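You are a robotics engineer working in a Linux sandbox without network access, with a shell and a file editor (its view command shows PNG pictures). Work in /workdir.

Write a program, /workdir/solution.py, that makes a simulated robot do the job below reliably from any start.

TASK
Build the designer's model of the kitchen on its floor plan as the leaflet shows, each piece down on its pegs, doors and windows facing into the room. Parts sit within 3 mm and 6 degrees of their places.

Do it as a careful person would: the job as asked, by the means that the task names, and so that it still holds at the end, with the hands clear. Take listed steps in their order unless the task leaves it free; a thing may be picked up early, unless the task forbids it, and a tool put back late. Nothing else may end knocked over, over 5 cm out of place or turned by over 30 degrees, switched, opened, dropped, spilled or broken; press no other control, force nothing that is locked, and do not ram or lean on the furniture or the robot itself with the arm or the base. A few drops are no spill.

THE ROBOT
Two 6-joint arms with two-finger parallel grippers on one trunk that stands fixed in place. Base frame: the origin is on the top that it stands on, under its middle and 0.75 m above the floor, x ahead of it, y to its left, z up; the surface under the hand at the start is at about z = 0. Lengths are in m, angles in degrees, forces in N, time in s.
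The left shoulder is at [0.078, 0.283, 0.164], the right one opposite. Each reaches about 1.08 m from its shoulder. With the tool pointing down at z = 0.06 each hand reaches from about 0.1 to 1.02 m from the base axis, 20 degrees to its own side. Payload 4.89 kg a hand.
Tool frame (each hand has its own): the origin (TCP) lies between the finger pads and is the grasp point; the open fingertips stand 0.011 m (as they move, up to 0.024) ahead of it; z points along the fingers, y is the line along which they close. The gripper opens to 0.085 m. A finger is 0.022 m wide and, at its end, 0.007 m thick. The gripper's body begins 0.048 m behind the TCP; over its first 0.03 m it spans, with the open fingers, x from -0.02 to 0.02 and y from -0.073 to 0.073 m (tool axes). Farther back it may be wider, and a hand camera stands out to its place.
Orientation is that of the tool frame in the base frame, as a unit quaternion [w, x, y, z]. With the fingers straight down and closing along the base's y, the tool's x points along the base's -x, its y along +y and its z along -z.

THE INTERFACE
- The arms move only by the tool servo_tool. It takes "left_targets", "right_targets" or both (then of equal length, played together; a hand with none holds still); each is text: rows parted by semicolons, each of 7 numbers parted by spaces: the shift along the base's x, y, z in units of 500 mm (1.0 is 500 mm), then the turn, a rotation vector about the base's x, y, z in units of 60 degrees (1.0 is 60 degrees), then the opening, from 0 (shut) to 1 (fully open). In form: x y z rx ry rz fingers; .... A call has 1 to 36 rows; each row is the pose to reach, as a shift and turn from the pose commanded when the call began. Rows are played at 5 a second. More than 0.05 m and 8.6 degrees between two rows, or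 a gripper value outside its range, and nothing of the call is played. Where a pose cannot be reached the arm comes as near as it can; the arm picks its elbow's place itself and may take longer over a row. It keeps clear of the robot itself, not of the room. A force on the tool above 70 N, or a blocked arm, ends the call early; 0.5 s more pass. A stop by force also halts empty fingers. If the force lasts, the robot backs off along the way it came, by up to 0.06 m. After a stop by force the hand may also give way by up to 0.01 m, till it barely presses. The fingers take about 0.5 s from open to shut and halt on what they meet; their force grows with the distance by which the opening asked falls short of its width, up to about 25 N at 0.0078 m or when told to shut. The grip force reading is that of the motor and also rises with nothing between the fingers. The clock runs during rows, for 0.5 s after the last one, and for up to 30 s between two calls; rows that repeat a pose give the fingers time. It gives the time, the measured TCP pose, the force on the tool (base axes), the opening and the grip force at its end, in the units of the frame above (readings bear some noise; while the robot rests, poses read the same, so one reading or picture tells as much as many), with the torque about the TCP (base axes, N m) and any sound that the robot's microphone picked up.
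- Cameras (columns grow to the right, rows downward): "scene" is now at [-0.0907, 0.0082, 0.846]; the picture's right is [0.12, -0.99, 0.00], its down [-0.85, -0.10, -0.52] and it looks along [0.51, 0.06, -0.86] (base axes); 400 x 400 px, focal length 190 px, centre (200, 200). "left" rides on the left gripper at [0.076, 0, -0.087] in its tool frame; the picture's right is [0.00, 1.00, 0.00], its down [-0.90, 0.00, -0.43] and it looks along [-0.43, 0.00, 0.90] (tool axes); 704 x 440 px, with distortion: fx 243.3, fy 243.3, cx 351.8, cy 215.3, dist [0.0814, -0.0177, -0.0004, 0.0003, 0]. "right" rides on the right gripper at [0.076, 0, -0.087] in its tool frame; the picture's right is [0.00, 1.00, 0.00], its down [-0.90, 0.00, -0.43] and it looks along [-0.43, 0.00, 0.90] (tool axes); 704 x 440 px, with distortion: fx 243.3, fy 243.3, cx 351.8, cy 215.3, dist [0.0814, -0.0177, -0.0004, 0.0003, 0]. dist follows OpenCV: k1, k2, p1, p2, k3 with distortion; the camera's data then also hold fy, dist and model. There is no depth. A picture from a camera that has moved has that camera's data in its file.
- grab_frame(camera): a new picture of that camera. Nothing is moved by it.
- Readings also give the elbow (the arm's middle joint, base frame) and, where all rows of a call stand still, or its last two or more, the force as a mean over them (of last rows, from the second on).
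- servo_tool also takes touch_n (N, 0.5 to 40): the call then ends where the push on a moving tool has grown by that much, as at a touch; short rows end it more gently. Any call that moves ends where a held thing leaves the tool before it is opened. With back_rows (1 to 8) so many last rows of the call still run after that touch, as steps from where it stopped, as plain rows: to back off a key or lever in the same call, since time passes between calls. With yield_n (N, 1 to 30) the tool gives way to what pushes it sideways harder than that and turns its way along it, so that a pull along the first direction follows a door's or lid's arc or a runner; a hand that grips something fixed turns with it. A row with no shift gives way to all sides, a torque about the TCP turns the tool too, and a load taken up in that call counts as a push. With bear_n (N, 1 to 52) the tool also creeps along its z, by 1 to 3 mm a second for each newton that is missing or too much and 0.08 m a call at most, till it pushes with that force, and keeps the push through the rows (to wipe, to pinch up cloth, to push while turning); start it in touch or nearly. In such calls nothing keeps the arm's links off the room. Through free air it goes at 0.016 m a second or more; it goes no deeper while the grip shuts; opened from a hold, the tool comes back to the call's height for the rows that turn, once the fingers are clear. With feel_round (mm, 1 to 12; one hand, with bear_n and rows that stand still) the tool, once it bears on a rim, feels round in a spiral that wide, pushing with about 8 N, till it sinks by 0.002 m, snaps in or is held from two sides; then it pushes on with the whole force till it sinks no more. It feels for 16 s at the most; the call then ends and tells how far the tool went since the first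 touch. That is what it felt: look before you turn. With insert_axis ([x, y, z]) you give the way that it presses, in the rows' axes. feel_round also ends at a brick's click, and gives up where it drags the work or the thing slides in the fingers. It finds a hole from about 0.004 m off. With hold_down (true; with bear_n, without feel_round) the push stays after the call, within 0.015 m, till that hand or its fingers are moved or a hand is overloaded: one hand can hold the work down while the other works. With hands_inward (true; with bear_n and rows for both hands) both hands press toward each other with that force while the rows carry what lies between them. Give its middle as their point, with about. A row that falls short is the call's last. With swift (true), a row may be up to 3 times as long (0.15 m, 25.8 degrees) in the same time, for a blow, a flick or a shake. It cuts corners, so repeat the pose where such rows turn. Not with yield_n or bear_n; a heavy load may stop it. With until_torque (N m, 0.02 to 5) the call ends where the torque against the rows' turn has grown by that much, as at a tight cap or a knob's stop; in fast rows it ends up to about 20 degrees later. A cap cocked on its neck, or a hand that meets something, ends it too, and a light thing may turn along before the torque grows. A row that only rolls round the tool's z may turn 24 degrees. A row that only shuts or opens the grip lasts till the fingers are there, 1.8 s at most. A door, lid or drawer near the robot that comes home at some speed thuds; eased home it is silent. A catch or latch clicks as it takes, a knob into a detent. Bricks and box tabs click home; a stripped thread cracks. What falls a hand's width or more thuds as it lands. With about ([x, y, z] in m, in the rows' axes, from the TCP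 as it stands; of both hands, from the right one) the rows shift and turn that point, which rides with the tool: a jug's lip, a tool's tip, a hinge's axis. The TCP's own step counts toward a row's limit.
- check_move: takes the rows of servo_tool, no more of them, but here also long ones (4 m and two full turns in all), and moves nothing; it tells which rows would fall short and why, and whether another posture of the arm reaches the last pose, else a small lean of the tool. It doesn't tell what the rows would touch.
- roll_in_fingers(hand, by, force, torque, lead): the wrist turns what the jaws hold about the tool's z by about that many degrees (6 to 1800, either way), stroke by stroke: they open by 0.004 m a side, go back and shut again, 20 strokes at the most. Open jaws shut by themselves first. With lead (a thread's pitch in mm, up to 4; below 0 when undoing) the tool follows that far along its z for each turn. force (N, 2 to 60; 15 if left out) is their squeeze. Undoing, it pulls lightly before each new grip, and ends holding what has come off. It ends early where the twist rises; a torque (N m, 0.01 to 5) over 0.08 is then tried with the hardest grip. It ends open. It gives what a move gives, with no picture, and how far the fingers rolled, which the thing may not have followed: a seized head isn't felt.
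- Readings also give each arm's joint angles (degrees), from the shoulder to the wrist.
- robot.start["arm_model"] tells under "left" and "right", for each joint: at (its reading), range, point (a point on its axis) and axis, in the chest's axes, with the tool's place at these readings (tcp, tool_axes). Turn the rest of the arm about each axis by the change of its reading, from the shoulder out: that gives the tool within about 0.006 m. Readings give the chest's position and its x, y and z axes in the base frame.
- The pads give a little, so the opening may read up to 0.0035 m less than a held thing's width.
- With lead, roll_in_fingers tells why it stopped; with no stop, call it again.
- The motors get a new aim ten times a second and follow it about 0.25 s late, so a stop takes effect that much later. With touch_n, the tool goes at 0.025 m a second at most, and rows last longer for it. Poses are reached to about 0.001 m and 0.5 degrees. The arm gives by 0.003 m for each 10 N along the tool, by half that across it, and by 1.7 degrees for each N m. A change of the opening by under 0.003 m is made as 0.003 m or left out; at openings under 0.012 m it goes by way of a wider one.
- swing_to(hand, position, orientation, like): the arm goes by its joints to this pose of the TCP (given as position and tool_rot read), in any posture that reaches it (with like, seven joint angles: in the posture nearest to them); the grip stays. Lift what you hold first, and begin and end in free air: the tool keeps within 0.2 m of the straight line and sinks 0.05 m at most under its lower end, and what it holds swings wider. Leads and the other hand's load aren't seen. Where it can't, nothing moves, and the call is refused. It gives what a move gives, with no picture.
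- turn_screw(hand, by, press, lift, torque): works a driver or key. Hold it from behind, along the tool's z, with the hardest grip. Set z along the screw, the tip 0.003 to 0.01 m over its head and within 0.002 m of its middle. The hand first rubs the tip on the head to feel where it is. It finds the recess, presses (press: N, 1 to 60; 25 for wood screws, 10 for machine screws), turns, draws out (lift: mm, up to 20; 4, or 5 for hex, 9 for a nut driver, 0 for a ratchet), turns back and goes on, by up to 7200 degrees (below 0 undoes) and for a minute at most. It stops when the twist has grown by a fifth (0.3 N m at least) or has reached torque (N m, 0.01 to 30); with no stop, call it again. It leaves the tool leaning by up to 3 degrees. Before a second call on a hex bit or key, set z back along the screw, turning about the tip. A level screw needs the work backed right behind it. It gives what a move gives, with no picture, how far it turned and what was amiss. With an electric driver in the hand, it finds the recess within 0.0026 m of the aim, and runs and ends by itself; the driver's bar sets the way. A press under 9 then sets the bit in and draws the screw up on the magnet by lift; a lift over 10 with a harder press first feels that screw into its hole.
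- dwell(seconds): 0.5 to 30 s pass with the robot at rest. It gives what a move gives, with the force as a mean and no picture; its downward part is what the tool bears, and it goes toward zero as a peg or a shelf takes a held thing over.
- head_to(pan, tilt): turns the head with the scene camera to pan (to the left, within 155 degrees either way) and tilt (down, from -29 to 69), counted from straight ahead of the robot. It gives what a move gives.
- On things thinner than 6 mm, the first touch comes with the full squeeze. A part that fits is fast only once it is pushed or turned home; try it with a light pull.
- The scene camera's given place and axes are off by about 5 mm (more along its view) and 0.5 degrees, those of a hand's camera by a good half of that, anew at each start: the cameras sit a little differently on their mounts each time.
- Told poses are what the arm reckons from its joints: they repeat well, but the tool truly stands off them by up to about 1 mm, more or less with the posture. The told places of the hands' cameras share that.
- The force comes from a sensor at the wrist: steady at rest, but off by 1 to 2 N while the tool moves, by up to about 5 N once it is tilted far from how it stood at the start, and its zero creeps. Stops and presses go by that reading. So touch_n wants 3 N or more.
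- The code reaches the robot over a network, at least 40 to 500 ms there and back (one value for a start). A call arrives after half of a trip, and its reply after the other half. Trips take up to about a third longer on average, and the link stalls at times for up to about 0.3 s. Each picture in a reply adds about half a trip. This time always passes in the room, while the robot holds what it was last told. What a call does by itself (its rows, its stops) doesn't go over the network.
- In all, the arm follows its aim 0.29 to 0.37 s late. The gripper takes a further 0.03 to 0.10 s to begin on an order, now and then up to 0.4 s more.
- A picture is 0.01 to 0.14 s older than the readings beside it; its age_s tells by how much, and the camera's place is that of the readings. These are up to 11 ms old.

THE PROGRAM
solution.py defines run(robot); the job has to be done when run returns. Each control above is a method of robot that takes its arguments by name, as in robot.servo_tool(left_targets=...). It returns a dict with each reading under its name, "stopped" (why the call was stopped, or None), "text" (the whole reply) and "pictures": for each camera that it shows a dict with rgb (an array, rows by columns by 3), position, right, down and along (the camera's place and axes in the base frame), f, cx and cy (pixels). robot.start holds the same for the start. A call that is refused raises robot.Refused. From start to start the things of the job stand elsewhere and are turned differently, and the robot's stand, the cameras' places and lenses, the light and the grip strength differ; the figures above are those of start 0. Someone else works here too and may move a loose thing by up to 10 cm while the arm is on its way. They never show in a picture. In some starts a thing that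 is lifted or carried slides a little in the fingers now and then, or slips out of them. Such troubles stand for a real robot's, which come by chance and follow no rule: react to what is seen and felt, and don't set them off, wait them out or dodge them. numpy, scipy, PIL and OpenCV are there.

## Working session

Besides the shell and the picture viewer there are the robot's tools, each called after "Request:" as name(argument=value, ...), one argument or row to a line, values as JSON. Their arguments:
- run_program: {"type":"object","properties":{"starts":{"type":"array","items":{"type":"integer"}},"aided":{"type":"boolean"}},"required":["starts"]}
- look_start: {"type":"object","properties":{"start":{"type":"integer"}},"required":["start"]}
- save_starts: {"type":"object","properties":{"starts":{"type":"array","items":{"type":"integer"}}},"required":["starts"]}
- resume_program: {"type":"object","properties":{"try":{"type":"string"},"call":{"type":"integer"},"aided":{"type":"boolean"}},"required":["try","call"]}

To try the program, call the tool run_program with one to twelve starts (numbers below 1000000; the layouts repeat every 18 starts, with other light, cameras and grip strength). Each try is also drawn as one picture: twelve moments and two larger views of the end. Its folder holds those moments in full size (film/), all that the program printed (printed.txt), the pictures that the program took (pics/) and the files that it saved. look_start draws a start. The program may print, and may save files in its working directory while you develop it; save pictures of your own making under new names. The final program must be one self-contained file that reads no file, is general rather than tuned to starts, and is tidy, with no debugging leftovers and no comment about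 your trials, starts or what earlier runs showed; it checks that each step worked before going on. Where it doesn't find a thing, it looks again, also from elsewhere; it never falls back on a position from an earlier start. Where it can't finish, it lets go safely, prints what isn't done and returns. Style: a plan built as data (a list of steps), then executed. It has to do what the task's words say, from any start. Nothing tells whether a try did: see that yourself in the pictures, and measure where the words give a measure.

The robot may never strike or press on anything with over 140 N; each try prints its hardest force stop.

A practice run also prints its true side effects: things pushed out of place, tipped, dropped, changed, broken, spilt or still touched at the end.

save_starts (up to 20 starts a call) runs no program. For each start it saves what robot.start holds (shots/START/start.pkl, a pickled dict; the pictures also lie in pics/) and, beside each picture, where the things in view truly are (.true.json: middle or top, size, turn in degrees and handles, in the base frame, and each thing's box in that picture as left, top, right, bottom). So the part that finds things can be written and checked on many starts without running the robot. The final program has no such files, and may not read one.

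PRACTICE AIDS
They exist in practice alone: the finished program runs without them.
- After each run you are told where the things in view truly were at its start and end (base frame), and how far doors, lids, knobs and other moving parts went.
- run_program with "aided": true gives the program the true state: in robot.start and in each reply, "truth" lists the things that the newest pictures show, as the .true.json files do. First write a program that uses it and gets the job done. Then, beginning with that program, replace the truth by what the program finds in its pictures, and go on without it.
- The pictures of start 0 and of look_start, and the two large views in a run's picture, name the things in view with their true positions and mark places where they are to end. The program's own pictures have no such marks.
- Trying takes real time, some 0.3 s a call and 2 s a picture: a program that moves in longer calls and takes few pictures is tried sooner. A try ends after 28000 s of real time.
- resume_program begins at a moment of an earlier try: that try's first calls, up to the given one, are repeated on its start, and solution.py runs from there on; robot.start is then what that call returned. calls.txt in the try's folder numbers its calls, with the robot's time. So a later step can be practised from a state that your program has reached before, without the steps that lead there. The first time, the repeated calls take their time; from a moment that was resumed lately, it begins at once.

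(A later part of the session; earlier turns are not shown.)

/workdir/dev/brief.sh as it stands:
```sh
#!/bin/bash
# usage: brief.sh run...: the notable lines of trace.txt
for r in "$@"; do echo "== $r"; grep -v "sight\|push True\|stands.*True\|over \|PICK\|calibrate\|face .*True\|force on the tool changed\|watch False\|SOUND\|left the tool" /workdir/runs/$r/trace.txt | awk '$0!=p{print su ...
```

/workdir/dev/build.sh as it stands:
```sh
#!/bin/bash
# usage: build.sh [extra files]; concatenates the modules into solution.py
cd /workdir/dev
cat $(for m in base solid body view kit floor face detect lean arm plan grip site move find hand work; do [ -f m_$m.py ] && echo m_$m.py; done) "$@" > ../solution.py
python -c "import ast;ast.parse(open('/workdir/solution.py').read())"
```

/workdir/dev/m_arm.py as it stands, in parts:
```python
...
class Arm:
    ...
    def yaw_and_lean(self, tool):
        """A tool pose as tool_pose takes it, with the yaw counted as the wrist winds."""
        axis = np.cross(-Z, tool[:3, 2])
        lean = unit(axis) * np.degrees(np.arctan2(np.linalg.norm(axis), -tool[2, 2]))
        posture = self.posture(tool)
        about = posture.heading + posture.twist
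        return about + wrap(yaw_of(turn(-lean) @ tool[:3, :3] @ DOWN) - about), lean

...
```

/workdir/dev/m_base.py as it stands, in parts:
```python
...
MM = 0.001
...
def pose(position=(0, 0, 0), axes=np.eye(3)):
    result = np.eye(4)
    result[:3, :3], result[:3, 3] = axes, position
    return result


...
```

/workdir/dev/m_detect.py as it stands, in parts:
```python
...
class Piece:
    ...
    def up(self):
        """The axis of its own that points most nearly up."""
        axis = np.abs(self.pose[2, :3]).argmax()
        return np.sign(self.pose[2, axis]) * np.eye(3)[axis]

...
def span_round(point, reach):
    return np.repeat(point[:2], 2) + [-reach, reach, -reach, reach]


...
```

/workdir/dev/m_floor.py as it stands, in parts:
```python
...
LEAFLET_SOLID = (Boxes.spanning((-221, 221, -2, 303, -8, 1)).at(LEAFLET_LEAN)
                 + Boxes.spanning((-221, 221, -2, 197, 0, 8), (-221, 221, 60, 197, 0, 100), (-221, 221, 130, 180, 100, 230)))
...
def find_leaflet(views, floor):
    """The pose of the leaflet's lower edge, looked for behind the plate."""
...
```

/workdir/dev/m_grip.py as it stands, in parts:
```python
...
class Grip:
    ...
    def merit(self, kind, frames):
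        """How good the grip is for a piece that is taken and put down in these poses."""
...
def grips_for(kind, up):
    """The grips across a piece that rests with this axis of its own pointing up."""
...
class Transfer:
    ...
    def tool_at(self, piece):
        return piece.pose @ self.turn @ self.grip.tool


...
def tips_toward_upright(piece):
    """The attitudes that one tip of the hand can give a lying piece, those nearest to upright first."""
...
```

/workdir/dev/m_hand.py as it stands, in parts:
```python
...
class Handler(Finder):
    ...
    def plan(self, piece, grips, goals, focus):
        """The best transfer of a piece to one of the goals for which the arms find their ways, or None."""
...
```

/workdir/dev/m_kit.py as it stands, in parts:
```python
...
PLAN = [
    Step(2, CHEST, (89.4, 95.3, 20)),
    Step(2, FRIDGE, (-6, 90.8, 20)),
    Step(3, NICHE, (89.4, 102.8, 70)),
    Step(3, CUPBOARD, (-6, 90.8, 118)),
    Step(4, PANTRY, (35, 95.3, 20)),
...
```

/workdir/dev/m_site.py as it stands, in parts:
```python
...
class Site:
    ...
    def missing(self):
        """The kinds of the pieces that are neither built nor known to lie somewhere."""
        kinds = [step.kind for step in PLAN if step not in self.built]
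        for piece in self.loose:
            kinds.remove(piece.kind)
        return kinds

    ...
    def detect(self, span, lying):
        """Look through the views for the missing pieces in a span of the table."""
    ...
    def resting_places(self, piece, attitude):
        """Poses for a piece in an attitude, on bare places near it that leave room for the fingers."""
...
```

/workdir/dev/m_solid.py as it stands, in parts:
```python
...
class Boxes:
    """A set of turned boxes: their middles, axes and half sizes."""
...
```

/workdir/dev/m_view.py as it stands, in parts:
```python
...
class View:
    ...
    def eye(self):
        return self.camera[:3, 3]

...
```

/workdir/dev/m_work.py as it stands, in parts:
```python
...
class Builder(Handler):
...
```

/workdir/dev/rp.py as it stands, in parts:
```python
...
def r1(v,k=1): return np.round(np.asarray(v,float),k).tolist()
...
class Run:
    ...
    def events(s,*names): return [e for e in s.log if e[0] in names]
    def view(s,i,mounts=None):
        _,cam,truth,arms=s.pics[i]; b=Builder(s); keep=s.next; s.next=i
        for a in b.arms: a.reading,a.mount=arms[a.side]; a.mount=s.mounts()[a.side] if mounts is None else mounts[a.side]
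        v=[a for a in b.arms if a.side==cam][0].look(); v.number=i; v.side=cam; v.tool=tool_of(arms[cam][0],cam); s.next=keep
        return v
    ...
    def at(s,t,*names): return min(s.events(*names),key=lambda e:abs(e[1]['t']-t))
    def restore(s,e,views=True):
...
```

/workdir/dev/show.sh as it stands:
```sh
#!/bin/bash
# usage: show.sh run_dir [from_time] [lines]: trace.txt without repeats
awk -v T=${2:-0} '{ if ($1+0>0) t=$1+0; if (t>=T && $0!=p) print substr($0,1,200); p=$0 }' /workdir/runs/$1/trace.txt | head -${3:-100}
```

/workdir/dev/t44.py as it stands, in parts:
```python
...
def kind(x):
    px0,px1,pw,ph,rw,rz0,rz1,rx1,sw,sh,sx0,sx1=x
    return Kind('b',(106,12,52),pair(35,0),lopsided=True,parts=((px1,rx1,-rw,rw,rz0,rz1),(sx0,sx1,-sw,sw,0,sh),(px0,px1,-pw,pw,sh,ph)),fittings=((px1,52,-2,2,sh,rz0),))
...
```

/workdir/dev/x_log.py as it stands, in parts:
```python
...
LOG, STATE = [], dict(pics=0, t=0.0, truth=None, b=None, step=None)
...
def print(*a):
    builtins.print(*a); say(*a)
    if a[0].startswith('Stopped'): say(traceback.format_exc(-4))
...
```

```bash
cd /workdir; export OMP_NUM_THREADS=1 OPENBLAS_NUM_THREADS=1; N=30 dev/brief.sh 034_start26 | head -20; cat > dev/w1.py <<'E'
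from rp import *
R=Run(sys.argv[1]); e=R.at(float(sys.argv[2]),'detect'); b=R.restore(e); s=b.site
L=find_leaflet([R.view(i) for i in range(20)],s.floor); s.leaflet=LEAFLET_SOLID.at(L)
print(e[1]['t'],e[1]['views'],[ (p.kind.name,r1(p.middle,3)) for p in s.lost])
t0=time.time(); s.detect(span_round(s.lost[0].middle,0.22),True); print(time.time()-t0,[k.name for k in s.missing()])
for p in s.loose[-1:]+s.doubtful[:3]: print(p.kind.name,round(p.share,2),r1(p.middle,3),r1(p.pose[2,:3],2),p.up,p.sure)
p=s.loose[-1]; p.sure=True
grips=grips_for(p.kind,tuple(p.up))
opts=[(np.eye(3),grips)] if p.up[2]>0 else [(a,grips) for a in tips_toward_upright(p)]
for att,gr in opts:
    t0=time.time(); goals=s.resting_places(p,att); t=goals and b.plan(p,gr,goals,goals[0][:3,3])
    print(time.time()-t0, t and (t.arm.side,r1(t.grip.contact/MM,0),t.grip.width,r1(t.arm.yaw_and_lean(t.tool_at(p))[1]),t.grip.merit(p.kind,(p.pose,t.goal))))
E
python dev/w1.py 034_start26 272
```

```text
== 034_start26
  134 survey [0.358,0.049] -90.4 missing [] []
  261 Trouble: the fridge has left the fingers.
  272 detect [0.23,0.67,-0.16,0.28] missing ['fridge'] [('china', 87, '[0.41,-0.21,0.023]', '[0.0,0.0,1.0]'), ('sink ', 83, '[0.394,0.324,0.
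  304 examine fridge False 0.55 -> 0.58 [0.41,-0.04,0.05] true-est [58.8,110.3,27.1] -127
  332 detect [0.23,0.67,-0.16,0.28] missing ['fridge'] [('china', 87, '[0.41,-0.21,0.023]', '[0.0,0.0,1.0]'), ('sink ', 83, '[0.394,0.324,0.
  332 detect [-0.2,0.8,-0.66,0.66] missing ['fridge'] [('china', 87, '[0.41,-0.21,0.023]', '[0.0,0.0,1.0]'), ('sink ', 83, '[0.394,0.324,0.0
  384 detect [-0.25,0.19,-0.53,-0.09] missing ['fridge'] [('china', 87, '[0.41,-0.21,0.023]', '[0.0,0.0,1.0]'), ('sink ', 83, '[0.394,0.324,
  414 detect [-0.25,0.19,-0.53,-0.09] missing ['fridge'] [('china', 87, '[0.41,-0.21,0.023]', '[0.0,0.0,1.0]'), ('sink ', 83, '[0.394,0.324,
  441 detect [-0.25,0.19,-0.37,0.07] missing ['fridge'] [('china', 87, '[0.41,-0.21,0.023]', '[0.0,0.0,1.0]'), ('sink ', 83, '[0.394,0.324,0
  469 detect [-0.25,0.19,-0.37,0.07] missing ['fridge'] [('china', 87, '[0.41,-0.21,0.023]', '[0.0,0.0,1.0]'), ('sink ', 83, '[0.394,0.324,0
  508 detect [-0.25,0.19,-0.05,0.39] missing ['fridge'] [('china', 87, '[0.41,-0.21,0.023]', '[0.0,0.0,1.0]'), ('sink ', 83, '[0.394,0.324,0
  550 detect [-0.25,0.19,-0.05,0.39] missing ['fridge'] [('china', 87, '[0.41,-0.21,0.023]', '[0.0,0.0,1.0]'), ('sink ', 83, '[0.394,0.324,0
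  623 detect [-0.25,0.19,0.31,0.75] missing ['fridge'] [('china', 87, '[0.41,-0.21,0.023]', '[0.0,0.0,1.0]'), ('sink ', 83, '[0.394,0.324,0.
  673 examine fridge False 0.66 -> 0.21 [0.03,0.74,0.02] true-est [436.6,-660.7,55.0] -85
  726 detect [-0.25,0.19,0.31,0.75] missing ['fridge'] [('china', 87, '[0.41,-0.21,0.023]', '[0.0,0.0,1.0]'), ('sink ', 83, '[0.394,0.324,0.
  784 detect [-0.25,0.19,0.11,0.55] missing ['fridge'] [('china', 87, '[0.41,-0.21,0.023]', '[0.0,0.0,1.0]'), ('sink ', 83, '[0.394,0.324,0.
  840 detect [-0.25,0.19,0.11,0.55] missing ['fridge'] [('china', 87, '[0.41,-0.21,0.023]', '[0.0,0.0,1.0]'), ('sink ', 83, '[0.394,0.324,0.
  856 detect [-0.09,0.35,-0.33,0.11] missing ['fridge'] [('china', 87, '[0.41,-0.21,0.023]', '[0.0,0.0,1.0]'), ('sink ', 83, '[0.394,0.324,0
  884 detect [-0.09,0.35,-0.33,0.11] missing ['fridge'] [('china', 87, '[0.41,-0.21,0.023]', '[0.0,0.0,1.0]'), ('sink ', 83, '[0.394,0.324,0
272.0 [32, 33] [('fridge', [0.45, 0.056, 0.153])]
18.09181499481201 []
fridge 0.93 [0.465, 0.075, 0.073] [-0.0, 0.25, -0.97] [-0. -0. -1.] False
fridge 0.62 [0.399, 0.01, 0.075] [-0.09, 0.06, 0.99] [0. 0. 1.] False
fridge 0.57 [0.391, -0.006, 0.071] [0.85, 0.01, -0.52] [1. 0. 0.] False
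fridge 0.55 [0.387, -0.053, 0.049] [-1.0, 0.02, -0.01] [-1. -0. -0.] False
1.0219640731811523 ('left', [0.0, 15.0, 24.0], np.float64(0.05), [2.9, -42.5, 0.0], np.float64(-0.2697531535323725))
0.8114809989929199 None
0.9577910900115967 ('left', [2.0, 0.0, 11.0], np.float64(0.042), [44.6, 14.3, -0.0], np.float64(-0.6686413697817236))
0.8466393947601318 ('left', [-2.0, 0.0, 11.0], np.float64(0.042), [-46.0, 8.2, 0.0], np.float64(-0.6672531839208931))
```

```bash
cd /workdir; export OMP_NUM_THREADS=1 OPENBLAS_NUM_THREADS=1; grep -n "PICK hutch" runs/034_start2[07]/trace.txt | head; cat > dev/mkres.py <<'E'
"""mkres.py RUN t [RUN t ...]: writes dev/x_res.py that restores the state at the mend event nearest t; prints the call to resume from."""
from rp import *
import base64, zlib
D=[]
for name,t in zip(sys.argv[1::2],sys.argv[2::2]):
    R=Run(name); e=R.at(float(t),'mend'); d=e[1]
    calls=[l.split() for l in open(R.dir+'/calls.txt')]
    n=0; pics=0
    for c in calls:
        if c[3]=='grab_frame':
            if pics==d['pic']: break
            pics+=1
        if float(c[1])>d['t']+0.01: break
        n=int(c[0])
    if name<'035': d['leaflet']=vars(LEAFLET_SOLID.at(find_leaflet([R.view(i) for i in range(20)],R.events('plan')[0][1]['floor'])))
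    F=[e[1]['arms'][e[2][0]]['reading'][e[2][0]+'_gripper_force'] for e in R.events('lifted')]
    d['weak']=bool(F) and min(F)<27.5
    print(name,'event',e[0],'t',d['t'],'call',n,'built',len(d['built']),'weak',d['weak']); D.append(d)
blob=base64.b64encode(zlib.compress(pickle.dumps(D))).decode()
open('/workdir/dev/x_res.py','w').write('''
import base64, zlib
SNAPS = pickle.loads(zlib.decompress(base64.b64decode("%s")))
def _restore(b):
    d = min(SNAPS, key=lambda d: sum(np.linalg.norm(d['arms'][a.side]['aim'] - a.aim) for a in b.arms)); STATE.update(b=b); b.weak = d['weak']
    site = b.site = Site(d['floor'], np.eye(4), [])
    site.leaflet = Boxes(**d['leaflet']); site.bare_racks = Boxes(**d['racks']); site.built = tuple(PLAN[i] for i in d['built'])
    KD = {st.kind.name: st.kind for st in PLAN}
    def mk(p): return Piece(**{k: (KD[v] if k == 'kind' else v) for k, v in p.items() if k in Piece.__dataclass_fields__})
    site.loose = [mk(p) for p in d['loose']]; site.lost = [mk(p) for p in d['lost']]; site.searched = True
    for a in b.arms:
        x = d['arms'][a.side]; a.aim, a.mount, a.opening = x['aim'], x['mount'], x['opening']
Builder.survey = _restore
''' % blob)
E
grep -B3 -m1 "PICK hutch" runs/034_start2[07]/trace.txt | cut -c1-150
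```

```text
runs/034_start20/trace.txt:178: 1834 PICK hutch wall left [0.32,0.53,0.08] w12 o28 contact [-103.0,0.0,125.0] lean 0 merit -1.06
runs/034_start20/trace.txt:191: 2025 PICK hutch wall left [0.6,0.43,0.07] w12 o28 contact [-103.0,0.0,125.0] lean 0 merit -1.06
runs/034_start27/trace.txt:147: 1428 PICK hutch wall left [0.4,0.54,0.08] w12 o28 contact [-103.0,0.0,125.0] lean 0 merit -1.06
runs/034_start27/trace.txt:153: 1557 PICK hutch wall right [0.57,-0.33,0.07] w12 o28 contact [-103.0,0.0,125.0] lean 0 merit -1.06
runs/034_start20/trace.txt- 1830   push True [0.0,-0.4,-0.1] 0.5 [0.5,-0.5,0.2] 0.4 [0.0,-0.1,0.1] 0.5 [0.5,-0.4,2.3] 1.6
runs/034_start20/trace.txt- 1830   sight* 0.93 0.96 1.00/1.00/47 at [-0.4,0.4,0.3][-0.2,0.2,-0.0] slid [-0.2,0.0,0.4][0.0,1.1,-0.0] sd0.7 true [-0.5,-
runs/034_start20/trace.txt- 1834   stands microwave True 0.96/0.95/46 [0.0,0.1,-0.1][0.1,0.0,0.0] looks 0 true [-0.1,-0.1,0.5] 0
runs/034_start20/trace.txt: 1834 PICK hutch wall left [0.32,0.53,0.08] w12 o28 contact [-103.0,0.0,125.0] lean 0 merit -1.06
--
runs/034_start27/trace.txt- 1424   push True [0.3,0.6,0.7] 0.4 [0.2,0.5,2.6] 1.3 [0.1,0.1,0.3] 0.3 [-0.2,0.2,2.7] 1.2
runs/034_start27/trace.txt- 1424   sight* 0.79 0.97 0.78/0.78/27 SLID 0.76/0.78/46 at [-1.1,-0.1,0.7][-0.2,0.9,-0.3] slid [-0.9,-0.0,0.9][-0.0,1.1,0.0
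runs/034_start27/trace.txt- 1428   stands microwave True 0.72/0.73/46 [-0.0,-0.3,-0.5][-0.0,-0.0,-0.1] looks 0 true [0.2,0.0,0.5] -0
runs/034_start27/trace.txt: 1428 PICK hutch wall left [0.4,0.54,0.08] w12 o28 contact [-103.0,0.0,125.0] lean 0 merit -1.06
```

```bash
cd /workdir; export OMP_NUM_THREADS=1 OPENBLAS_NUM_THREADS=1; python dev/mkres.py 034_start27 1428 034_start20 1834; dev/build.sh x_log.py x_res.py
```

```text
034_start27 event mend t 1427.8 call 711 built 16 weak True
034_start20 event mend t 1834.0 call 886 built 16 weak True
```

Request:
resume_program(
  try="034_start27",
  call=711,
  aided=true,
)

```text
start 27: the program ran to its end; ended at 1923 s after 191 calls; force stops 0; side effects: none; picture: runs/035_start27/film.png
truly, at the start (base frame, m): model floor middle [0.337, 0.04, 0.013], turned -90.0 degrees; model drawer chest middle [0.126, -0.259, 0.028], turned -2.0 degrees; model beadboard niche middle [0.333, -0.187, 0.017], turned 37.0 degrees; model china cupboard middle [0.136, -0.163, 0.024], turned -1.0 degrees; model pantry middle [0.465, -0.184, 0.066], turned -122.0 degrees; model pantry middle [0.444, -0.295, 0.066], turned -132.0 degrees; model crown molding middle [0.23, -0.27, 0.006], turned -99.0 degrees; model fridge middle [0.542, 0.356, 0.052], turned 69.0 degrees; model fridge cupboard middle [0.668, 0.332, 0.016], turned -63.0 degrees; model island base middle [0.327, 0.353, 0.025], turned 171.0 degrees; model island top middle [0.229, 0.345, 0.005], turned -13.0 degrees; model sink unit middle [0.474, 0.325, 0.024], turned -174.0 degrees; model sink counter middle [0.412, 0.307, 0.012], turned 175.0 degrees; model microwave middle [0.297, -0.254, 0.009], turned 156.0 degrees; model hutch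 wall middle [0.399, 0.537, 0.078], turned 4.0 degrees; model arch middle [0.402, 0.487, 0.078], turned 4.0 degrees
truly, at the end (base frame, m): model floor middle [0.337, 0.04, 0.013], turned -90.0 degrees; model drawer chest middle [0.433, -0.049, 0.048], turned -90.0 degrees; model beadboard niche middle [0.44, -0.049, 0.087], turned -90.0 degrees; model china cupboard middle [0.438, -0.049, 0.121], turned -90.0 degrees; model pantry middle [0.432, 0.005, 0.086], turned -90.0 degrees; model pantry middle [0.433, -0.104, 0.086], turned -90.0 degrees; model crown molding middle [0.432, -0.049, 0.151], turned -90.0 degrees; model fridge middle [0.428, 0.046, 0.072], turned -90.0 degrees; model fridge cupboard middle [0.428, 0.046, 0.134], turned -90.0 degrees; model island base middle [0.282, 0.073, 0.045], turned -90.0 degrees; model island top middle [0.282, 0.073, 0.068], turned 90.0 degrees; model sink unit middle [0.286, 0.181, 0.044], turned -90.0 degrees; model sink counter middle [0.286, 0.181, 0.073], turned -90.0 degrees; model microwave middle [0.334, 0.182, 0.08], turned -90.0 degrees; model hutch wall middle [0.456, -0.019, 0.09], turned -90.0 degrees; model arch middle [0.457, 0.154, 0.09], turned 90.0 degrees
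The kitchen is built.
```

```bash
cd /workdir; dev/show.sh 035_start27 0 60 | cut -c1-170
```

```text
    0 PICK hutch wall left [0.4,0.54,0.08] w12 o28 contact [-55.0,0.0,136.0] lean 0 merit -1.39
 1476   over 0.91 true-est [0.2,-0.1,0.0] 0
 1508   sight* 0.93 0.80 0.98/0.98/83 at [1.3,9.2,187.5][-0.1,0.1,-0.2] slid [-0.1,0.1,-0.9][-0.0,0.2,0.0] sd0.9 true [-1.1,-0.0,-1.2] 0
 1519   sight* 0.82 0.81 0.94/0.88/201 at [0.4,8.5,15.9][0.0,0.0,0.1] slid [0.6,0.4,-1.1][-0.1,0.1,0.0] sd0.8 true [-0.9,-0.7,-0.9] 0
 1523   sight* 0.87 0.79 0.92/0.81/215 at [-0.6,0.7,7.7][-0.1,0.1,0.1] slid [0.8,0.4,-1.0][-0.1,0.1,0.0] sd0.8 true [-0.9,-0.6,-1.0] 0
 1529   push False [-0.3,-0.2,2.1] 0.3 [-0.2,-0.7,4.6] 1.1
 1531   sight* 0.87 0.78 0.90/0.86/214 at [-0.9,-0.0,8.6][0.0,0.2,0.1] slid [0.4,0.1,-1.3][-0.1,0.3,0.0] sd0.8 true [-0.1,-0.4,-0.9] 0
 1540   push True [0.2,0.2,0.3] 0.4 [0.2,0.1,0.2] -0.1 [0.2,0.2,0.3] 0.3 [0.6,-1.7,4.2] 1.1
 1540   sight* 0.87 0.79 0.88/0.85/219 at [-0.1,-0.2,-0.3][-0.1,0.1,0.1] slid [0.0,-0.3,-1.4][0.0,0.7,-0.0] sd0.8 true [-0.4,0.6,-1.3] 0
 1545   stands hutch wall True 0.99/0.99/114 [-1.1,0.1,-1.1][-0.3,0.2,0.4] looks 0 true [-0.7,1.5,-0.0] 0
 1545 PICK arch left [0.4,0.49,0.08] w12 o28 contact [-0.0,0.0,126.0] lean 0 merit 0.97
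 1560   over 0.94 true-est None
 1591   sight* 0.90 0.87 0.84/0.86/103 at [-8.0,0.4,145.0][0.1,0.0,-0.7] slid [0.4,-0.4,-0.0][-0.1,0.1,-0.0] sd0.6 true None
 1600   sight* 0.90 0.84 0.95/0.96/279 at [-8.7,0.1,16.8][0.4,0.1,0.2] slid [-0.0,-0.6,-0.2][0.1,0.1,-0.2] sd0.3 true None
 1604   sight* 0.91 0.85 0.94/0.94/256 at [-0.5,-0.4,7.8][-0.3,0.2,0.1] slid [-0.1,-0.2,-0.1][0.1,0.1,-0.2] sd0.3 true None
 1613   push True [0.7,-0.5,-0.1] 0.0 [0.8,-0.6,0.0] -0.3 [0.6,-0.3,0.1] -0.4 [0.0,1.4,4.4] 1.9
 1613   sight* 0.93 0.83 0.92/0.93/261 at [-0.3,0.1,0.5][0.1,0.1,-0.0] slid [-0.1,-0.1,-0.4][0.1,0.0,-0.1] sd0.4 true None
 1617   stands arch True 1.00/1.00/90 [-0.0,0.1,0.6][0.0,-0.2,-0.1] looks 0 true None
 1631 face patio door wall True looks 1
 1631 PICK patio door wall right [0.3,-0.39,0.07] w12 o28 contact [0.0,0.0,110.0] lean 0 merit 0.97
 1648   over 0.95 true-est None
 1720   sight* 0.80 0.92 0.98/0.99/128 at [8.5,-7.5,176.7][0.3,0.3,0.2] slid [0.6,0.2,0.2][0.1,0.1,0.0] sd0.8 true None
 1731   sight* 0.78 0.90 0.91/0.94/316 at [8.6,-9.1,16.1][0.3,0.3,0.2] slid [0.5,-0.8,-0.1][0.1,0.3,-0.1] sd0.2 true None
 1736   sight* 0.79 0.90 0.96/0.94/273 at [-0.4,-0.3,8.6][-0.2,0.4,0.0] slid [0.2,-0.7,-0.1][0.3,0.3,-0.2] sd0.3 true None
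 1746   push True [0.1,0.0,0.3] 0.2 [-0.1,0.1,0.2] 0.1 [0.5,0.3,-0.5] 0.1 [-0.6,-0.1,4.7] 1.9
 1746   sight* 0.79 0.89 0.97/0.92/244 at [0.8,-0.1,-0.0][0.1,-0.4,0.1] slid [0.3,-0.7,-0.7][0.2,0.1,-0.2] sd0.3 true None
 1751   suspects ['patio door wall', 'crown molding']
 1751   stands patio door wall True 1.00/1.00/156 [0.0,-0.2,-0.4][-0.3,0.1,0.2] looks 0 true None
 1751   stands crown molding True 0.96/0.97/55 [-1.3,-0.1,0.1][-0.0,0.0,0.1] looks 0 true [0.2,1.2,0.0] 0
 1751 PICK window wall right [0.3,-0.44,0.06] w12 o28 contact [0.0,0.0,95.0] lean 0 merit 0.97
 1781   over 0.95 true-est None
 1854   sight* 0.82 0.94 0.96/0.97/53 at [-7.6,-9.4,127.8][-0.2,-0.3,-0.3] slid [0.2,0.1,-0.3][0.0,0.0,0.1] sd0.8 true None
 1862   sight* 0.82 0.94 0.88/0.84/206 SLID 0.96/0.94/202 at [-10.7,-9.2,15.9][0.2,0.9,0.1] slid [0.4,-0.4,0.3][0.1,0.8,0.1] sd0.2 true None
 1867   sight* 0.86 0.95 0.98/0.99/227 at [1.6,0.6,7.7][0.3,-0.7,0.1] slid [0.5,-0.3,-0.6][0.1,0.0,-0.1] sd0.3 true None
 1877   push True [-0.3,0.3,1.0] 0.4 [-0.9,0.5,0.6] 0.0 [-0.3,0.3,0.7] 0.6 [0.2,-0.3,2.0] 1.0
 1877   sight* 0.82 0.89 1.00/1.00/182 at [-0.9,-0.7,-0.4][-0.0,0.2,0.1] slid [0.6,-0.8,-0.9][-0.1,-0.0,-0.0] sd0.3 true None
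 1882   stands window wall True 1.00/1.00/158 [-0.0,0.0,-0.6][-0.3,0.0,0.1] looks 0 true None
 1923 The kitchen is built.
 1923 end cpu 92 pics 48
```

Request:
resume_program(
  try="034_start20",
  call=886,
  aided=true,
)

```text
start 20: the program ran to its end; ended at 2349 s after 207 calls; force stops 0; side effects: none; picture: runs/036_start20/film.png
truly, at the start (base frame, m): model floor middle [0.35, 0.058, 0.013], turned -94.0 degrees; model drawer chest middle [0.625, -0.249, 0.028], turned -155.0 degrees; model beadboard niche middle [0.263, -0.283, 0.017], turned -50.0 degrees; model china cupboard middle [0.389, -0.202, 0.024], turned 70.0 degrees; model pantry middle [0.253, 0.151, 0.034], turned -173.0 degrees; model pantry middle [0.555, -0.447, 0.066], turned 98.0 degrees; model crown molding middle [0.272, -0.189, 0.006], turned -2.0 degrees; model fridge middle [0.601, 0.327, 0.052], turned -62.0 degrees; model fridge cupboard middle [0.513, 0.328, 0.016], turned 71.0 degrees; model island base middle [0.367, 0.336, 0.025], turned 93.0 degrees; model island top middle [0.196, 0.349, 0.005], turned -4.0 degrees; model sink unit middle [0.629, 0.447, 0.024], turned -180.0 degrees; model sink counter middle [0.448, 0.41, 0.012], turned 83.0 degrees; model microwave middle [0.403, -0.304, 0.009], turned -51.0 degrees; model hutch wall middle [0.319, 0.53, 0.078], turned -2.0 degrees; model arch middle [0.318, 0.48, 0.078], turned -2.0 degrees
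truly, at the end (base frame, m): model floor middle [0.35, 0.058, 0.013], turned -94.0 degrees; model drawer chest middle [0.438, -0.039, 0.048], turned -94.0 degrees; model beadboard niche middle [0.446, -0.039, 0.087], turned -94.0 degrees; model china cupboard middle [0.444, -0.039, 0.121], turned -94.0 degrees; model pantry middle [0.442, 0.016, 0.086], turned -94.0 degrees; model pantry middle [0.435, -0.093, 0.086], turned -94.0 degrees; model crown molding middle [0.439, -0.038, 0.151], turned 86.0 degrees; model fridge middle [0.441, 0.057, 0.072], turned -94.0 degrees; model fridge cupboard middle [0.441, 0.057, 0.134], turned -94.0 degrees; model island base middle [0.297, 0.094, 0.045], turned -94.0 degrees; model island top middle [0.297, 0.094, 0.068], turned -94.0 degrees; model sink unit middle [0.309, 0.202, 0.044], turned -94.0 degrees; model sink counter middle [0.309, 0.201, 0.073], turned -94.0 degrees; model microwave middle [0.357, 0.2, 0.08], turned -94.0 degrees; model hutch wall middle [0.464, -0.01, 0.09], turned -94.0 degrees; model arch middle [0.477, 0.162, 0.09], turned -94.0 degrees
The kitchen is built.
```

```bash
cd /workdir; dev/show.sh 036_start20 0 12 | cut -c1-170; dev/build.sh x_log.py
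```

```text
    0 PICK hutch wall left [0.32,0.53,0.08] w12 o28 contact [55.0,0.0,136.0] lean 0 merit -1.39
 1882   over 0.91 true-est [-0.4,0.2,0.0] 179
 1914   sight* 0.90 0.88 0.98/0.96/90 at [1.0,8.4,188.5][-0.1,-0.2,-0.3] slid [-0.3,0.4,-0.5][0.0,-0.1,-0.0] sd0.9 true [-0.4,-0.4,-0.5] -180
 1925   sight* 0.89 0.88 0.93/0.82/199 at [0.3,9.0,16.0][-0.0,-0.1,0.5] slid [-0.6,0.4,-2.0][0.1,0.0,-0.1] sd0.9 true [-0.1,-0.8,-0.7] 180
 1930   sight* 0.95 0.89 0.97/0.94/208 at [-0.3,-0.4,8.1][-0.2,-0.2,-0.1] slid [0.1,0.3,-1.8][0.1,-0.2,0.1] sd0.6 true [-0.2,-0.9,-1.0] -180
 1940   push True [0.6,0.4,0.7] 0.1 [0.1,0.2,-0.2] 0.1 [0.2,0.3,-0.3] -0.1 [-0.2,0.2,1.6] 1.1 [0.0,0.5,4.4] 2.3
 1940   sight* 0.96 0.89 0.93/0.93/222 at [0.1,0.3,-0.0][0.2,-0.0,-0.1] slid [0.1,0.5,-1.4][-0.0,-0.2,0.1] sd0.7 true [-0.4,-0.1,-0.9] -180
 1944   stands hutch wall True 0.98/0.99/116 [-1.1,-0.0,-1.0][-0.0,0.3,0.0] looks 0 true [-0.2,0.4,-0.0] 0
 1944 PICK arch left [0.32,0.48,0.08] w12 o28 contact [-0.0,0.0,126.0] lean 0 merit 0.97
 1960   over 0.94 true-est None
 1990   sight* 0.88 0.86 0.70/0.72/116 at [-8.9,-0.1,143.7][0.5,-0.3,-0.0] slid [0.1,0.2,-0.5][-0.1,0.1,-0.2] sd0.8 true None
 1999   sight* 0.90 0.84 0.93/0.90/291 at [-9.1,-0.4,16.0][0.2,0.3,-0.0] slid [-0.5,0.4,-0.7][-0.0,-0.0,-0.2] sd0.3 true None
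```

Request:
run_program(
  starts=[108,109,111,116,119,120],
  aided=false,
)

```text
start 108: the program ran to its end; ended at 4519 s after 1653 calls; force stops 0; side effects: none; picture: runs/037_start108/film.png
truly, at the start (base frame, m): model floor middle [0.346, 0.046, 0.013], turned -89.0 degrees; model drawer chest middle [0.277, -0.251, 0.028], turned -90.0 degrees; model beadboard niche middle [0.324, -0.195, 0.017], turned -90.0 degrees; model china cupboard middle [0.409, -0.217, 0.024], turned -100.0 degrees; model pantry middle [0.671, -0.247, 0.066], turned -13.0 degrees; model pantry middle [0.408, -0.303, 0.066], turned -100.0 degrees; model crown molding middle [0.156, -0.282, 0.006], turned 1.0 degrees; model fridge middle [0.669, 0.388, 0.052], turned -156.0 degrees; model fridge cupboard middle [0.584, 0.354, 0.016], turned 147.0 degrees; model island base middle [0.325, 0.313, 0.025], turned -180.0 degrees; model sink unit middle [0.498, 0.364, 0.024], turned -168.0 degrees; model sink counter middle [0.414, 0.312, 0.012], turned 162.0 degrees; model microwave middle [0.21, -0.347, 0.009], turned 34.0 degrees; model pedal bin middle [0.624, -0.215, 0.012], turned 128.0 degrees; model hutch wall middle [0.29, 0.526, 0.078], turned 4.0 degrees; model patio door wall middle [0.467, -0.414, 0.071], turned -91.0 degrees
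truly, at the end (base frame, m): model floor middle [0.346, 0.046, 0.013], turned -89.0 degrees; model drawer chest middle [0.442, -0.043, 0.048], turned -89.0 degrees; model beadboard niche middle [0.45, -0.042, 0.087], turned -89.0 degrees; model china cupboard middle [0.447, -0.043, 0.121], turned -89.0 degrees; model pantry middle [0.443, -0.098, 0.086], turned -89.0 degrees; model pantry middle [0.442, 0.011, 0.086], turned -89.0 degrees; model crown molding middle [0.442, -0.043, 0.151], turned -89.0 degrees; model fridge middle [0.437, 0.052, 0.072], turned -90.0 degrees; model fridge cupboard middle [0.437, 0.053, 0.134], turned -89.0 degrees; model island base middle [0.291, 0.078, 0.045], turned -89.0 degrees; model island top middle [0.291, 0.078, 0.068], turned -89.0 degrees; model sink unit middle [0.293, 0.186, 0.044], turned -89.0 degrees; model sink counter middle [0.293, 0.186, 0.073], turned -89.0 degrees; model pedal bin middle [0.39, 0.187, 0.032], turned 57.0 degrees; model hutch wall middle [0.29, 0.526, 0.078], turned 4.0 degrees; model arch middle [0.294, 0.476, 0.078], turned 4.0 degrees
Trouble: the island top isn't where it was.
The pedal bin isn't down on its pegs.
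Trouble: the right arm fell short.
Stopped: too long.
Not in place: pedal bin, microwave, hutch wall, arch, patio door wall, window wall.

start 109: the program ran to its end; ended at 476 s after 201 calls; force stops 0; side effects: none; picture: runs/037_start109/film.png
truly, at the start (base frame, m): model floor middle [0.364, 0.051, 0.013], turned -91.0 degrees; model drawer chest middle [0.278, -0.197, 0.028], turned 118.0 degrees; model beadboard niche middle [0.349, -0.204, 0.017], turned -83.0 degrees; model china cupboard middle [0.42, -0.194, 0.024], turned -91.0 degrees; model pantry middle [0.14, -0.214, 0.066], turned -40.0 degrees; model pantry middle [0.369, -0.286, 0.066], turned -92.0 degrees; model crown molding middle [0.152, -0.341, 0.006], turned -86.0 degrees; model fridge middle [0.566, 0.331, 0.052], turned 43.0 degrees; model fridge cupboard middle [0.66, 0.401, 0.016], turned 77.0 degrees; model island base middle [0.327, 0.329, 0.025], turned 177.0 degrees; model island top middle [0.244, 0.343, 0.005], turned -8.0 degrees; model sink unit middle [0.473, 0.325, 0.024], turned -172.0 degrees; model sink counter middle [0.525, 0.483, 0.012], turned -5.0 degrees; model microwave middle [0.607, -0.237, 0.009], turned -129.0 degrees; model pedal bin middle [0.6, -0.366, 0.012], turned -66.0 degrees; model hutch wall middle [0.334, 0.503, 0.078], turned -4.0 degrees
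truly, at the end (base frame, m): model floor middle [0.364, 0.05, 0.013], turned -91.0 degrees; model drawer chest middle [0.457, -0.041, 0.048], turned -91.0 degrees; model beadboard niche middle [0.465, -0.041, 0.087], turned -91.0 degrees; model china cupboard middle [0.42, -0.194, 0.024], turned -91.0 degrees; model pantry middle [0.14, -0.214, 0.066], turned -40.0 degrees; model pantry middle [0.369, -0.286, 0.066], turned -92.0 degrees; model fridge middle [0.455, 0.055, 0.072], turned -91.0 degrees; model fridge cupboard middle [0.468, 0.053, 0.137], turned -91.0 degrees; model island base middle [0.327, 0.329, 0.025], turned 177.0 degrees; model island top middle [0.244, 0.343, 0.005], turned -8.0 degrees; model sink unit middle [0.473, 0.325, 0.024], turned -172.0 degrees; model sink counter middle [0.525, 0.483, 0.012], turned -5.0 degrees; model microwave middle [0.607, -0.237, 0.009], turned -129.0 degrees; model pedal bin middle [0.6, -0.366, 0.012], turned -66.0 degrees; model hutch wall middle [0.334, 0.503, 0.078], turned -4.0 degrees; model arch middle [0.33, 0.453, 0.078], turned -4.0 degrees
Trouble: the left arm fell short.
Trouble: there is no place to put the fridge cupboard.
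Trouble: there is no place to put the fridge cupboard.
Trouble: there is no place to put the fridge cupboard.
Trouble: there is no place to put the fridge cupboard.
Trouble: there is no place to put the fridge cupboard.
Trouble: there is no place to put the fridge cupboard.
Trouble: there is no place to put the fridge cupboard.
Trouble: there is no place to put the fridge cupboard.
Trouble: there is no place to put the fridge cupboard.
Trouble: there is no place to put the fridge cupboard.
Trouble: there is no place to put the fridge cupboard.
Trouble: there is no place to put the fridge cupboard.
Trouble: there is no place to put the fridge cupboard.
Stopped: the troubles can't be mended.
Not in place: fridge cupboard, pantry, china cupboard, pantry, crown molding, knee wall, island base, sink unit, balustrade, island top, sink counter, pedal bin, microwave, hutch wall, arch, patio door wall, window wall.

start 111: the program ran to its end; ended at 2635 s after 1077 calls; force stops 0; side effects: none; picture: runs/037_start111/film.png
truly, at the start (base frame, m): model floor middle [0.351, 0.041, 0.013], turned -88.0 degrees; model drawer chest middle [0.302, -0.201, 0.028], turned -80.0 degrees; model beadboard niche middle [0.363, -0.257, 0.017], turned -97.0 degrees; model china cupboard middle [0.554, -0.353, 0.024], turned 102.0 degrees; model pantry middle [0.311, -0.329, 0.066], turned -168.0 degrees; model pantry middle [0.421, -0.265, 0.066], turned 148.0 degrees; model crown molding middle [0.1, -0.227, 0.006], turned -10.0 degrees; model fridge middle [0.537, 0.488, 0.052], turned 57.0 degrees; model fridge cupboard middle [0.579, 0.327, 0.016], turned -26.0 degrees; model island base middle [0.331, 0.323, 0.025], turned -175.0 degrees; model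 sink unit middle [0.493, 0.336, 0.024], turned -173.0 degrees; model sink counter middle [0.408, 0.32, 0.012], turned -171.0 degrees; model microwave middle [0.43, -0.329, 0.009], turned 111.0 degrees; model hutch wall middle [0.354, 0.51, 0.078], turned 0.0 degrees; model arch middle [0.353, 0.46, 0.078], turned 0.0 degrees; model patio door wall middle [0.329, -0.405, 0.071], turned -97.0 degrees
truly, at the end (base frame, m): model floor middle [0.356, 0.048, 0.013], turned -86.0 degrees; model drawer chest middle [0.458, -0.034, 0.048], turned -86.0 degrees; model beadboard niche middle [0.466, -0.034, 0.087], turned -86.0 degrees; model china cupboard middle [0.463, -0.034, 0.121], turned -86.0 degrees; model pantry middle [0.462, -0.088, 0.086], turned 94.0 degrees; model pantry middle [0.454, 0.02, 0.086], turned -85.0 degrees; model crown molding middle [0.458, -0.034, 0.151], turned 94.0 degrees; model fridge middle [0.447, 0.061, 0.072], turned -86.0 degrees; model fridge cupboard middle [0.447, 0.061, 0.134], turned -86.0 degrees; model island base middle [0.299, 0.077, 0.045], turned -86.0 degrees; model island top middle [0.299, 0.077, 0.068], turned 94.0 degrees; model sink unit middle [0.295, 0.185, 0.044], turned -86.0 degrees; model sink counter middle [0.295, 0.184, 0.073], turned -86.0 degrees; model microwave middle [0.343, 0.19, 0.08], turned -86.0 degrees; model pedal bin middle [0.408, 0.192, 0.032], turned 62.0 degrees; model hutch wall middle [0.48, -0.002, 0.09], turned 94.0 degrees
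Trouble: the floor plan isn't where it was.
Trouble: the right arm fell short.
Trouble: the beadboard niche has left the fingers.
Trouble: the pantry is held the wrong way round.
Trouble: the fingers don't get to the island top.
Trouble: the fingers don't get to the island top.
Trouble: the fingers don't get to the island top.
Trouble: the right arm fell short.
Trouble: the right arm fell short.
Trouble: the right arm finds no way.
Trouble: the right arm fell short.
Trouble: the fingers don't get to the island top.
The kitchen is built.

start 116: the program ran to its end; ended at 2323 s after 921 calls; force stops 0; side effects: none; picture: runs/037_start116/film.png
truly, at the start (base frame, m): model floor middle [0.358, 0.049, 0.013], turned -90.0 degrees; model drawer chest middle [0.345, -0.193, 0.028], turned -69.0 degrees; model beadboard niche middle [0.361, -0.323, 0.017], turned 1.0 degrees; model china cupboard middle [0.41, -0.21, 0.024], turned -95.0 degrees; model pantry middle [0.634, -0.202, 0.066], turned -104.0 degrees; model pantry middle [0.499, -0.367, 0.066], turned -159.0 degrees; model crown molding middle [0.135, -0.2, 0.006], turned 120.0 degrees; model fridge middle [0.532, 0.329, 0.052], turned -8.0 degrees; model fridge cupboard middle [0.534, 0.459, 0.016], turned -168.0 degrees; model island base middle [0.32, 0.33, 0.025], turned -178.0 degrees; model island top middle [0.225, 0.367, 0.005], turned 21.0 degrees; model sink unit middle [0.461, 0.334, 0.024], turned -178.0 degrees; model sink counter middle [0.394, 0.324, 0.012], turned 174.0 degrees; model microwave middle [0.561, -0.401, 0.009], turned 24.0 degrees; model pedal bin middle [0.428, -0.329, 0.012], turned 112.0 degrees; model hutch wall middle [0.319, 0.539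, 0.078], turned -5.0 degrees
truly, at the end (base frame, m): model floor middle [0.359, 0.049, 0.013], turned -90.0 degrees; model drawer chest middle [0.453, -0.04, 0.048], turned -91.0 degrees; model beadboard niche middle [0.461, -0.041, 0.087], turned -91.0 degrees; model china cupboard middle [0.459, -0.041, 0.121], turned -91.0 degrees; model pantry middle [0.454, 0.014, 0.086], turned -90.0 degrees; model pantry middle [0.453, -0.095, 0.086], turned -91.0 degrees; model crown molding middle [0.453, -0.041, 0.151], turned 90.0 degrees; model fridge middle [0.45, 0.055, 0.072], turned -90.0 degrees; model fridge cupboard middle [0.45, 0.055, 0.134], turned -90.0 degrees; model island base middle [0.304, 0.083, 0.045], turned -90.0 degrees; model island top middle [0.304, 0.083, 0.068], turned -90.0 degrees; model sink unit middle [0.309, 0.191, 0.044], turned -90.0 degrees; model sink counter middle [0.309, 0.19, 0.073], turned -90.0 degrees; model microwave middle [0.357, 0.192, 0.08], turned -91.0 degrees; model pedal bin middle [0.422, 0.189, 0.032], turned -129.0 degrees; model hutch wall middle [0.297, 0.322, 0.017], turned -27.0 degrees
Trouble: the china cupboard has left the fingers.
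Trouble: the knee wall has left the fingers.
Trouble: the island base has left the fingers.
Trouble: the hutch wall has left the fingers.
Trouble: the hutch wall can't be taken.
Trouble: the hutch wall can't be taken.
Trouble: the hutch wall can't be taken.
Trouble: the hutch wall can't be taken.
Trouble: the hutch wall can't be taken.
Trouble: the hutch wall can't be taken.
Trouble: the hutch wall can't be taken.
Trouble: the hutch wall can't be taken.
Trouble: the hutch wall can't be taken.
Trouble: the hutch wall can't be taken.
Trouble: the hutch wall can't be taken.
Trouble: the hutch wall can't be taken.
Trouble: the hutch wall can't be taken.
Stopped: the troubles can't be mended.
Not in place: hutch wall, arch, patio door wall, window wall.

start 119: the program ran to its end; ended at 2842 s after 1131 calls; force stops 0; side effects: none; picture: runs/037_start119/film.png
truly, at the start (base frame, m): model floor middle [0.263, -0.071, 0.013], turned -93.0 degrees; model drawer chest middle [0.191, -0.321, 0.028], turned -88.0 degrees; model beadboard niche middle [0.243, -0.317, 0.017], turned -90.0 degrees; model china cupboard middle [0.307, -0.332, 0.024], turned -76.0 degrees; model pantry middle [0.453, -0.437, 0.066], turned -180.0 degrees; model crown molding middle [-0.04, -0.299, 0.006], turned -22.0 degrees; model fridge middle [0.502, 0.301, 0.052], turned -101.0 degrees; model fridge cupboard middle [0.492, 0.206, 0.016], turned -165.0 degrees; model island base middle [0.233, 0.222, 0.025], turned 180.0 degrees; model island top middle [0.099, 0.264, 0.005], turned 8.0 degrees; model sink unit middle [0.371, 0.22, 0.024], turned 172.0 degrees; model sink counter middle [0.297, 0.221, 0.012], turned -179.0 degrees; model hutch wall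 middle [0.305, 0.418, 0.078], turned 4.0 degrees; model arch middle [0.308, 0.368, 0.078], turned 4.0 degrees; model patio door wall middle [0.315, -0.505, 0.071], turned -90.0 degrees; model window wall middle [0.314, -0.555, 0.063], turned -90.0 degrees
truly, at the end (base frame, m): model floor middle [0.263, -0.071, 0.013], turned -93.0 degrees; model drawer chest middle [0.354, -0.165, 0.048], turned -93.0 degrees; model beadboard niche middle [0.361, -0.165, 0.087], turned -93.0 degrees; model china cupboard middle [0.359, -0.165, 0.121], turned -92.0 degrees; model pantry middle [0.351, -0.219, 0.086], turned -93.0 degrees; model pantry middle [0.356, -0.11, 0.086], turned -93.0 degrees; model crown molding middle [0.353, -0.164, 0.151], turned 87.0 degrees; model fridge middle [0.354, -0.069, 0.072], turned -93.0 degrees; model fridge cupboard middle [0.354, -0.069, 0.134], turned -92.0 degrees; model island base middle [0.209, -0.035, 0.045], turned -93.0 degrees; model island top middle [0.209, -0.035, 0.068], turned -93.0 degrees; model sink unit middle [0.218, 0.072, 0.044], turned -93.0 degrees; model sink counter middle [0.219, 0.073, 0.073], turned -93.0 degrees; model microwave middle [0.267, 0.072, 0.08], turned -93.0 degrees; model pedal bin middle [0.331, 0.066, 0.032], turned -146.0 degrees; model hutch wall middle [0.379, -0.135, 0.09], turned 87.0 degrees
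Trouble: the crown molding has left the fingers.
Trouble: the pedal bin isn't where it was.
Trouble: the sink counter has left the fingers.
Trouble: the sink counter has left the fingers.
Trouble: the balustrade has left the fingers.
The kitchen is built.

start 120: the program ran to its end; ended at 4514 s after 1248 calls; force stops 0; side effects: none; picture: runs/037_start120/film.png
truly, at the start (base frame, m): model floor middle [0.346, 0.054, 0.013], turned -88.0 degrees; model drawer chest middle [0.456, -0.233, 0.028], turned 49.0 degrees; model beadboard niche middle [0.338, -0.202, 0.017], turned -69.0 degrees; model china cupboard middle [0.326, -0.283, 0.024], turned 177.0 degrees; model pantry middle [0.507, -0.32, 0.066], turned 78.0 degrees; model pantry middle [0.254, -0.182, 0.066], turned -88.0 degrees; model crown molding middle [0.199, -0.28, 0.006], turned 3.0 degrees; model fridge middle [0.595, 0.313, 0.052], turned 88.0 degrees; model fridge cupboard middle [0.529, 0.362, 0.016], turned 5.0 degrees; model island base middle [0.332, 0.348, 0.025], turned -173.0 degrees; model island top middle [0.236, 0.333, 0.005], turned 2.0 degrees; model sink unit middle [0.459, 0.325, 0.024], turned 177.0 degrees; model sink counter middle [0.395, 0.33, 0.012], turned -179.0 degrees; model hutch wall middle [0.339, 0.499, 0.078], turned 3.0 degrees; model arch middle [0.342, 0.449, 0.078], turned 3.0 degrees; model patio door wall middle [0.377, -0.384, 0.071], turned -93.0 degrees
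truly, at the end (base frame, m): model floor middle [0.346, 0.054, 0.013], turned -88.0 degrees; model drawer chest middle [0.444, -0.033, 0.048], turned -89.0 degrees; model china cupboard middle [0.449, -0.033, 0.121], turned -88.0 degrees; model pantry middle [0.446, -0.087, 0.086], turned -88.0 degrees; model pantry middle [0.442, 0.022, 0.086], turned -88.0 degrees; model crown molding middle [0.444, -0.033, 0.151], turned 92.0 degrees; model fridge middle [0.436, 0.062, 0.072], turned -88.0 degrees; model fridge cupboard middle [0.437, 0.062, 0.134], turned -88.0 degrees; model island base middle [0.29, 0.085, 0.045], turned -88.0 degrees; model island top middle [0.236, 0.333, 0.005], turned 2.0 degrees; model sink unit middle [0.29, 0.193, 0.044], turned -88.0 degrees; model sink counter middle [0.395, 0.33, 0.012], turned -179.0 degrees; model microwave middle [0.192, -0.399, 0.009], turned -136.0 degrees; model pedal bin middle [0.264, -0.224, 0.012], turned 41.0 degrees; model hutch wall middle [0.339, 0.499, 0.078], turned 3.0 degrees; model arch middle [0.342, 0.449, 0.078], turned 3.0 degrees
Trouble: the microwave isn't where it was.
Stopped: too long.
Not in place: balustrade, island top, sink counter, pedal bin, microwave, hutch wall, arch, patio door wall, window wall.
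```

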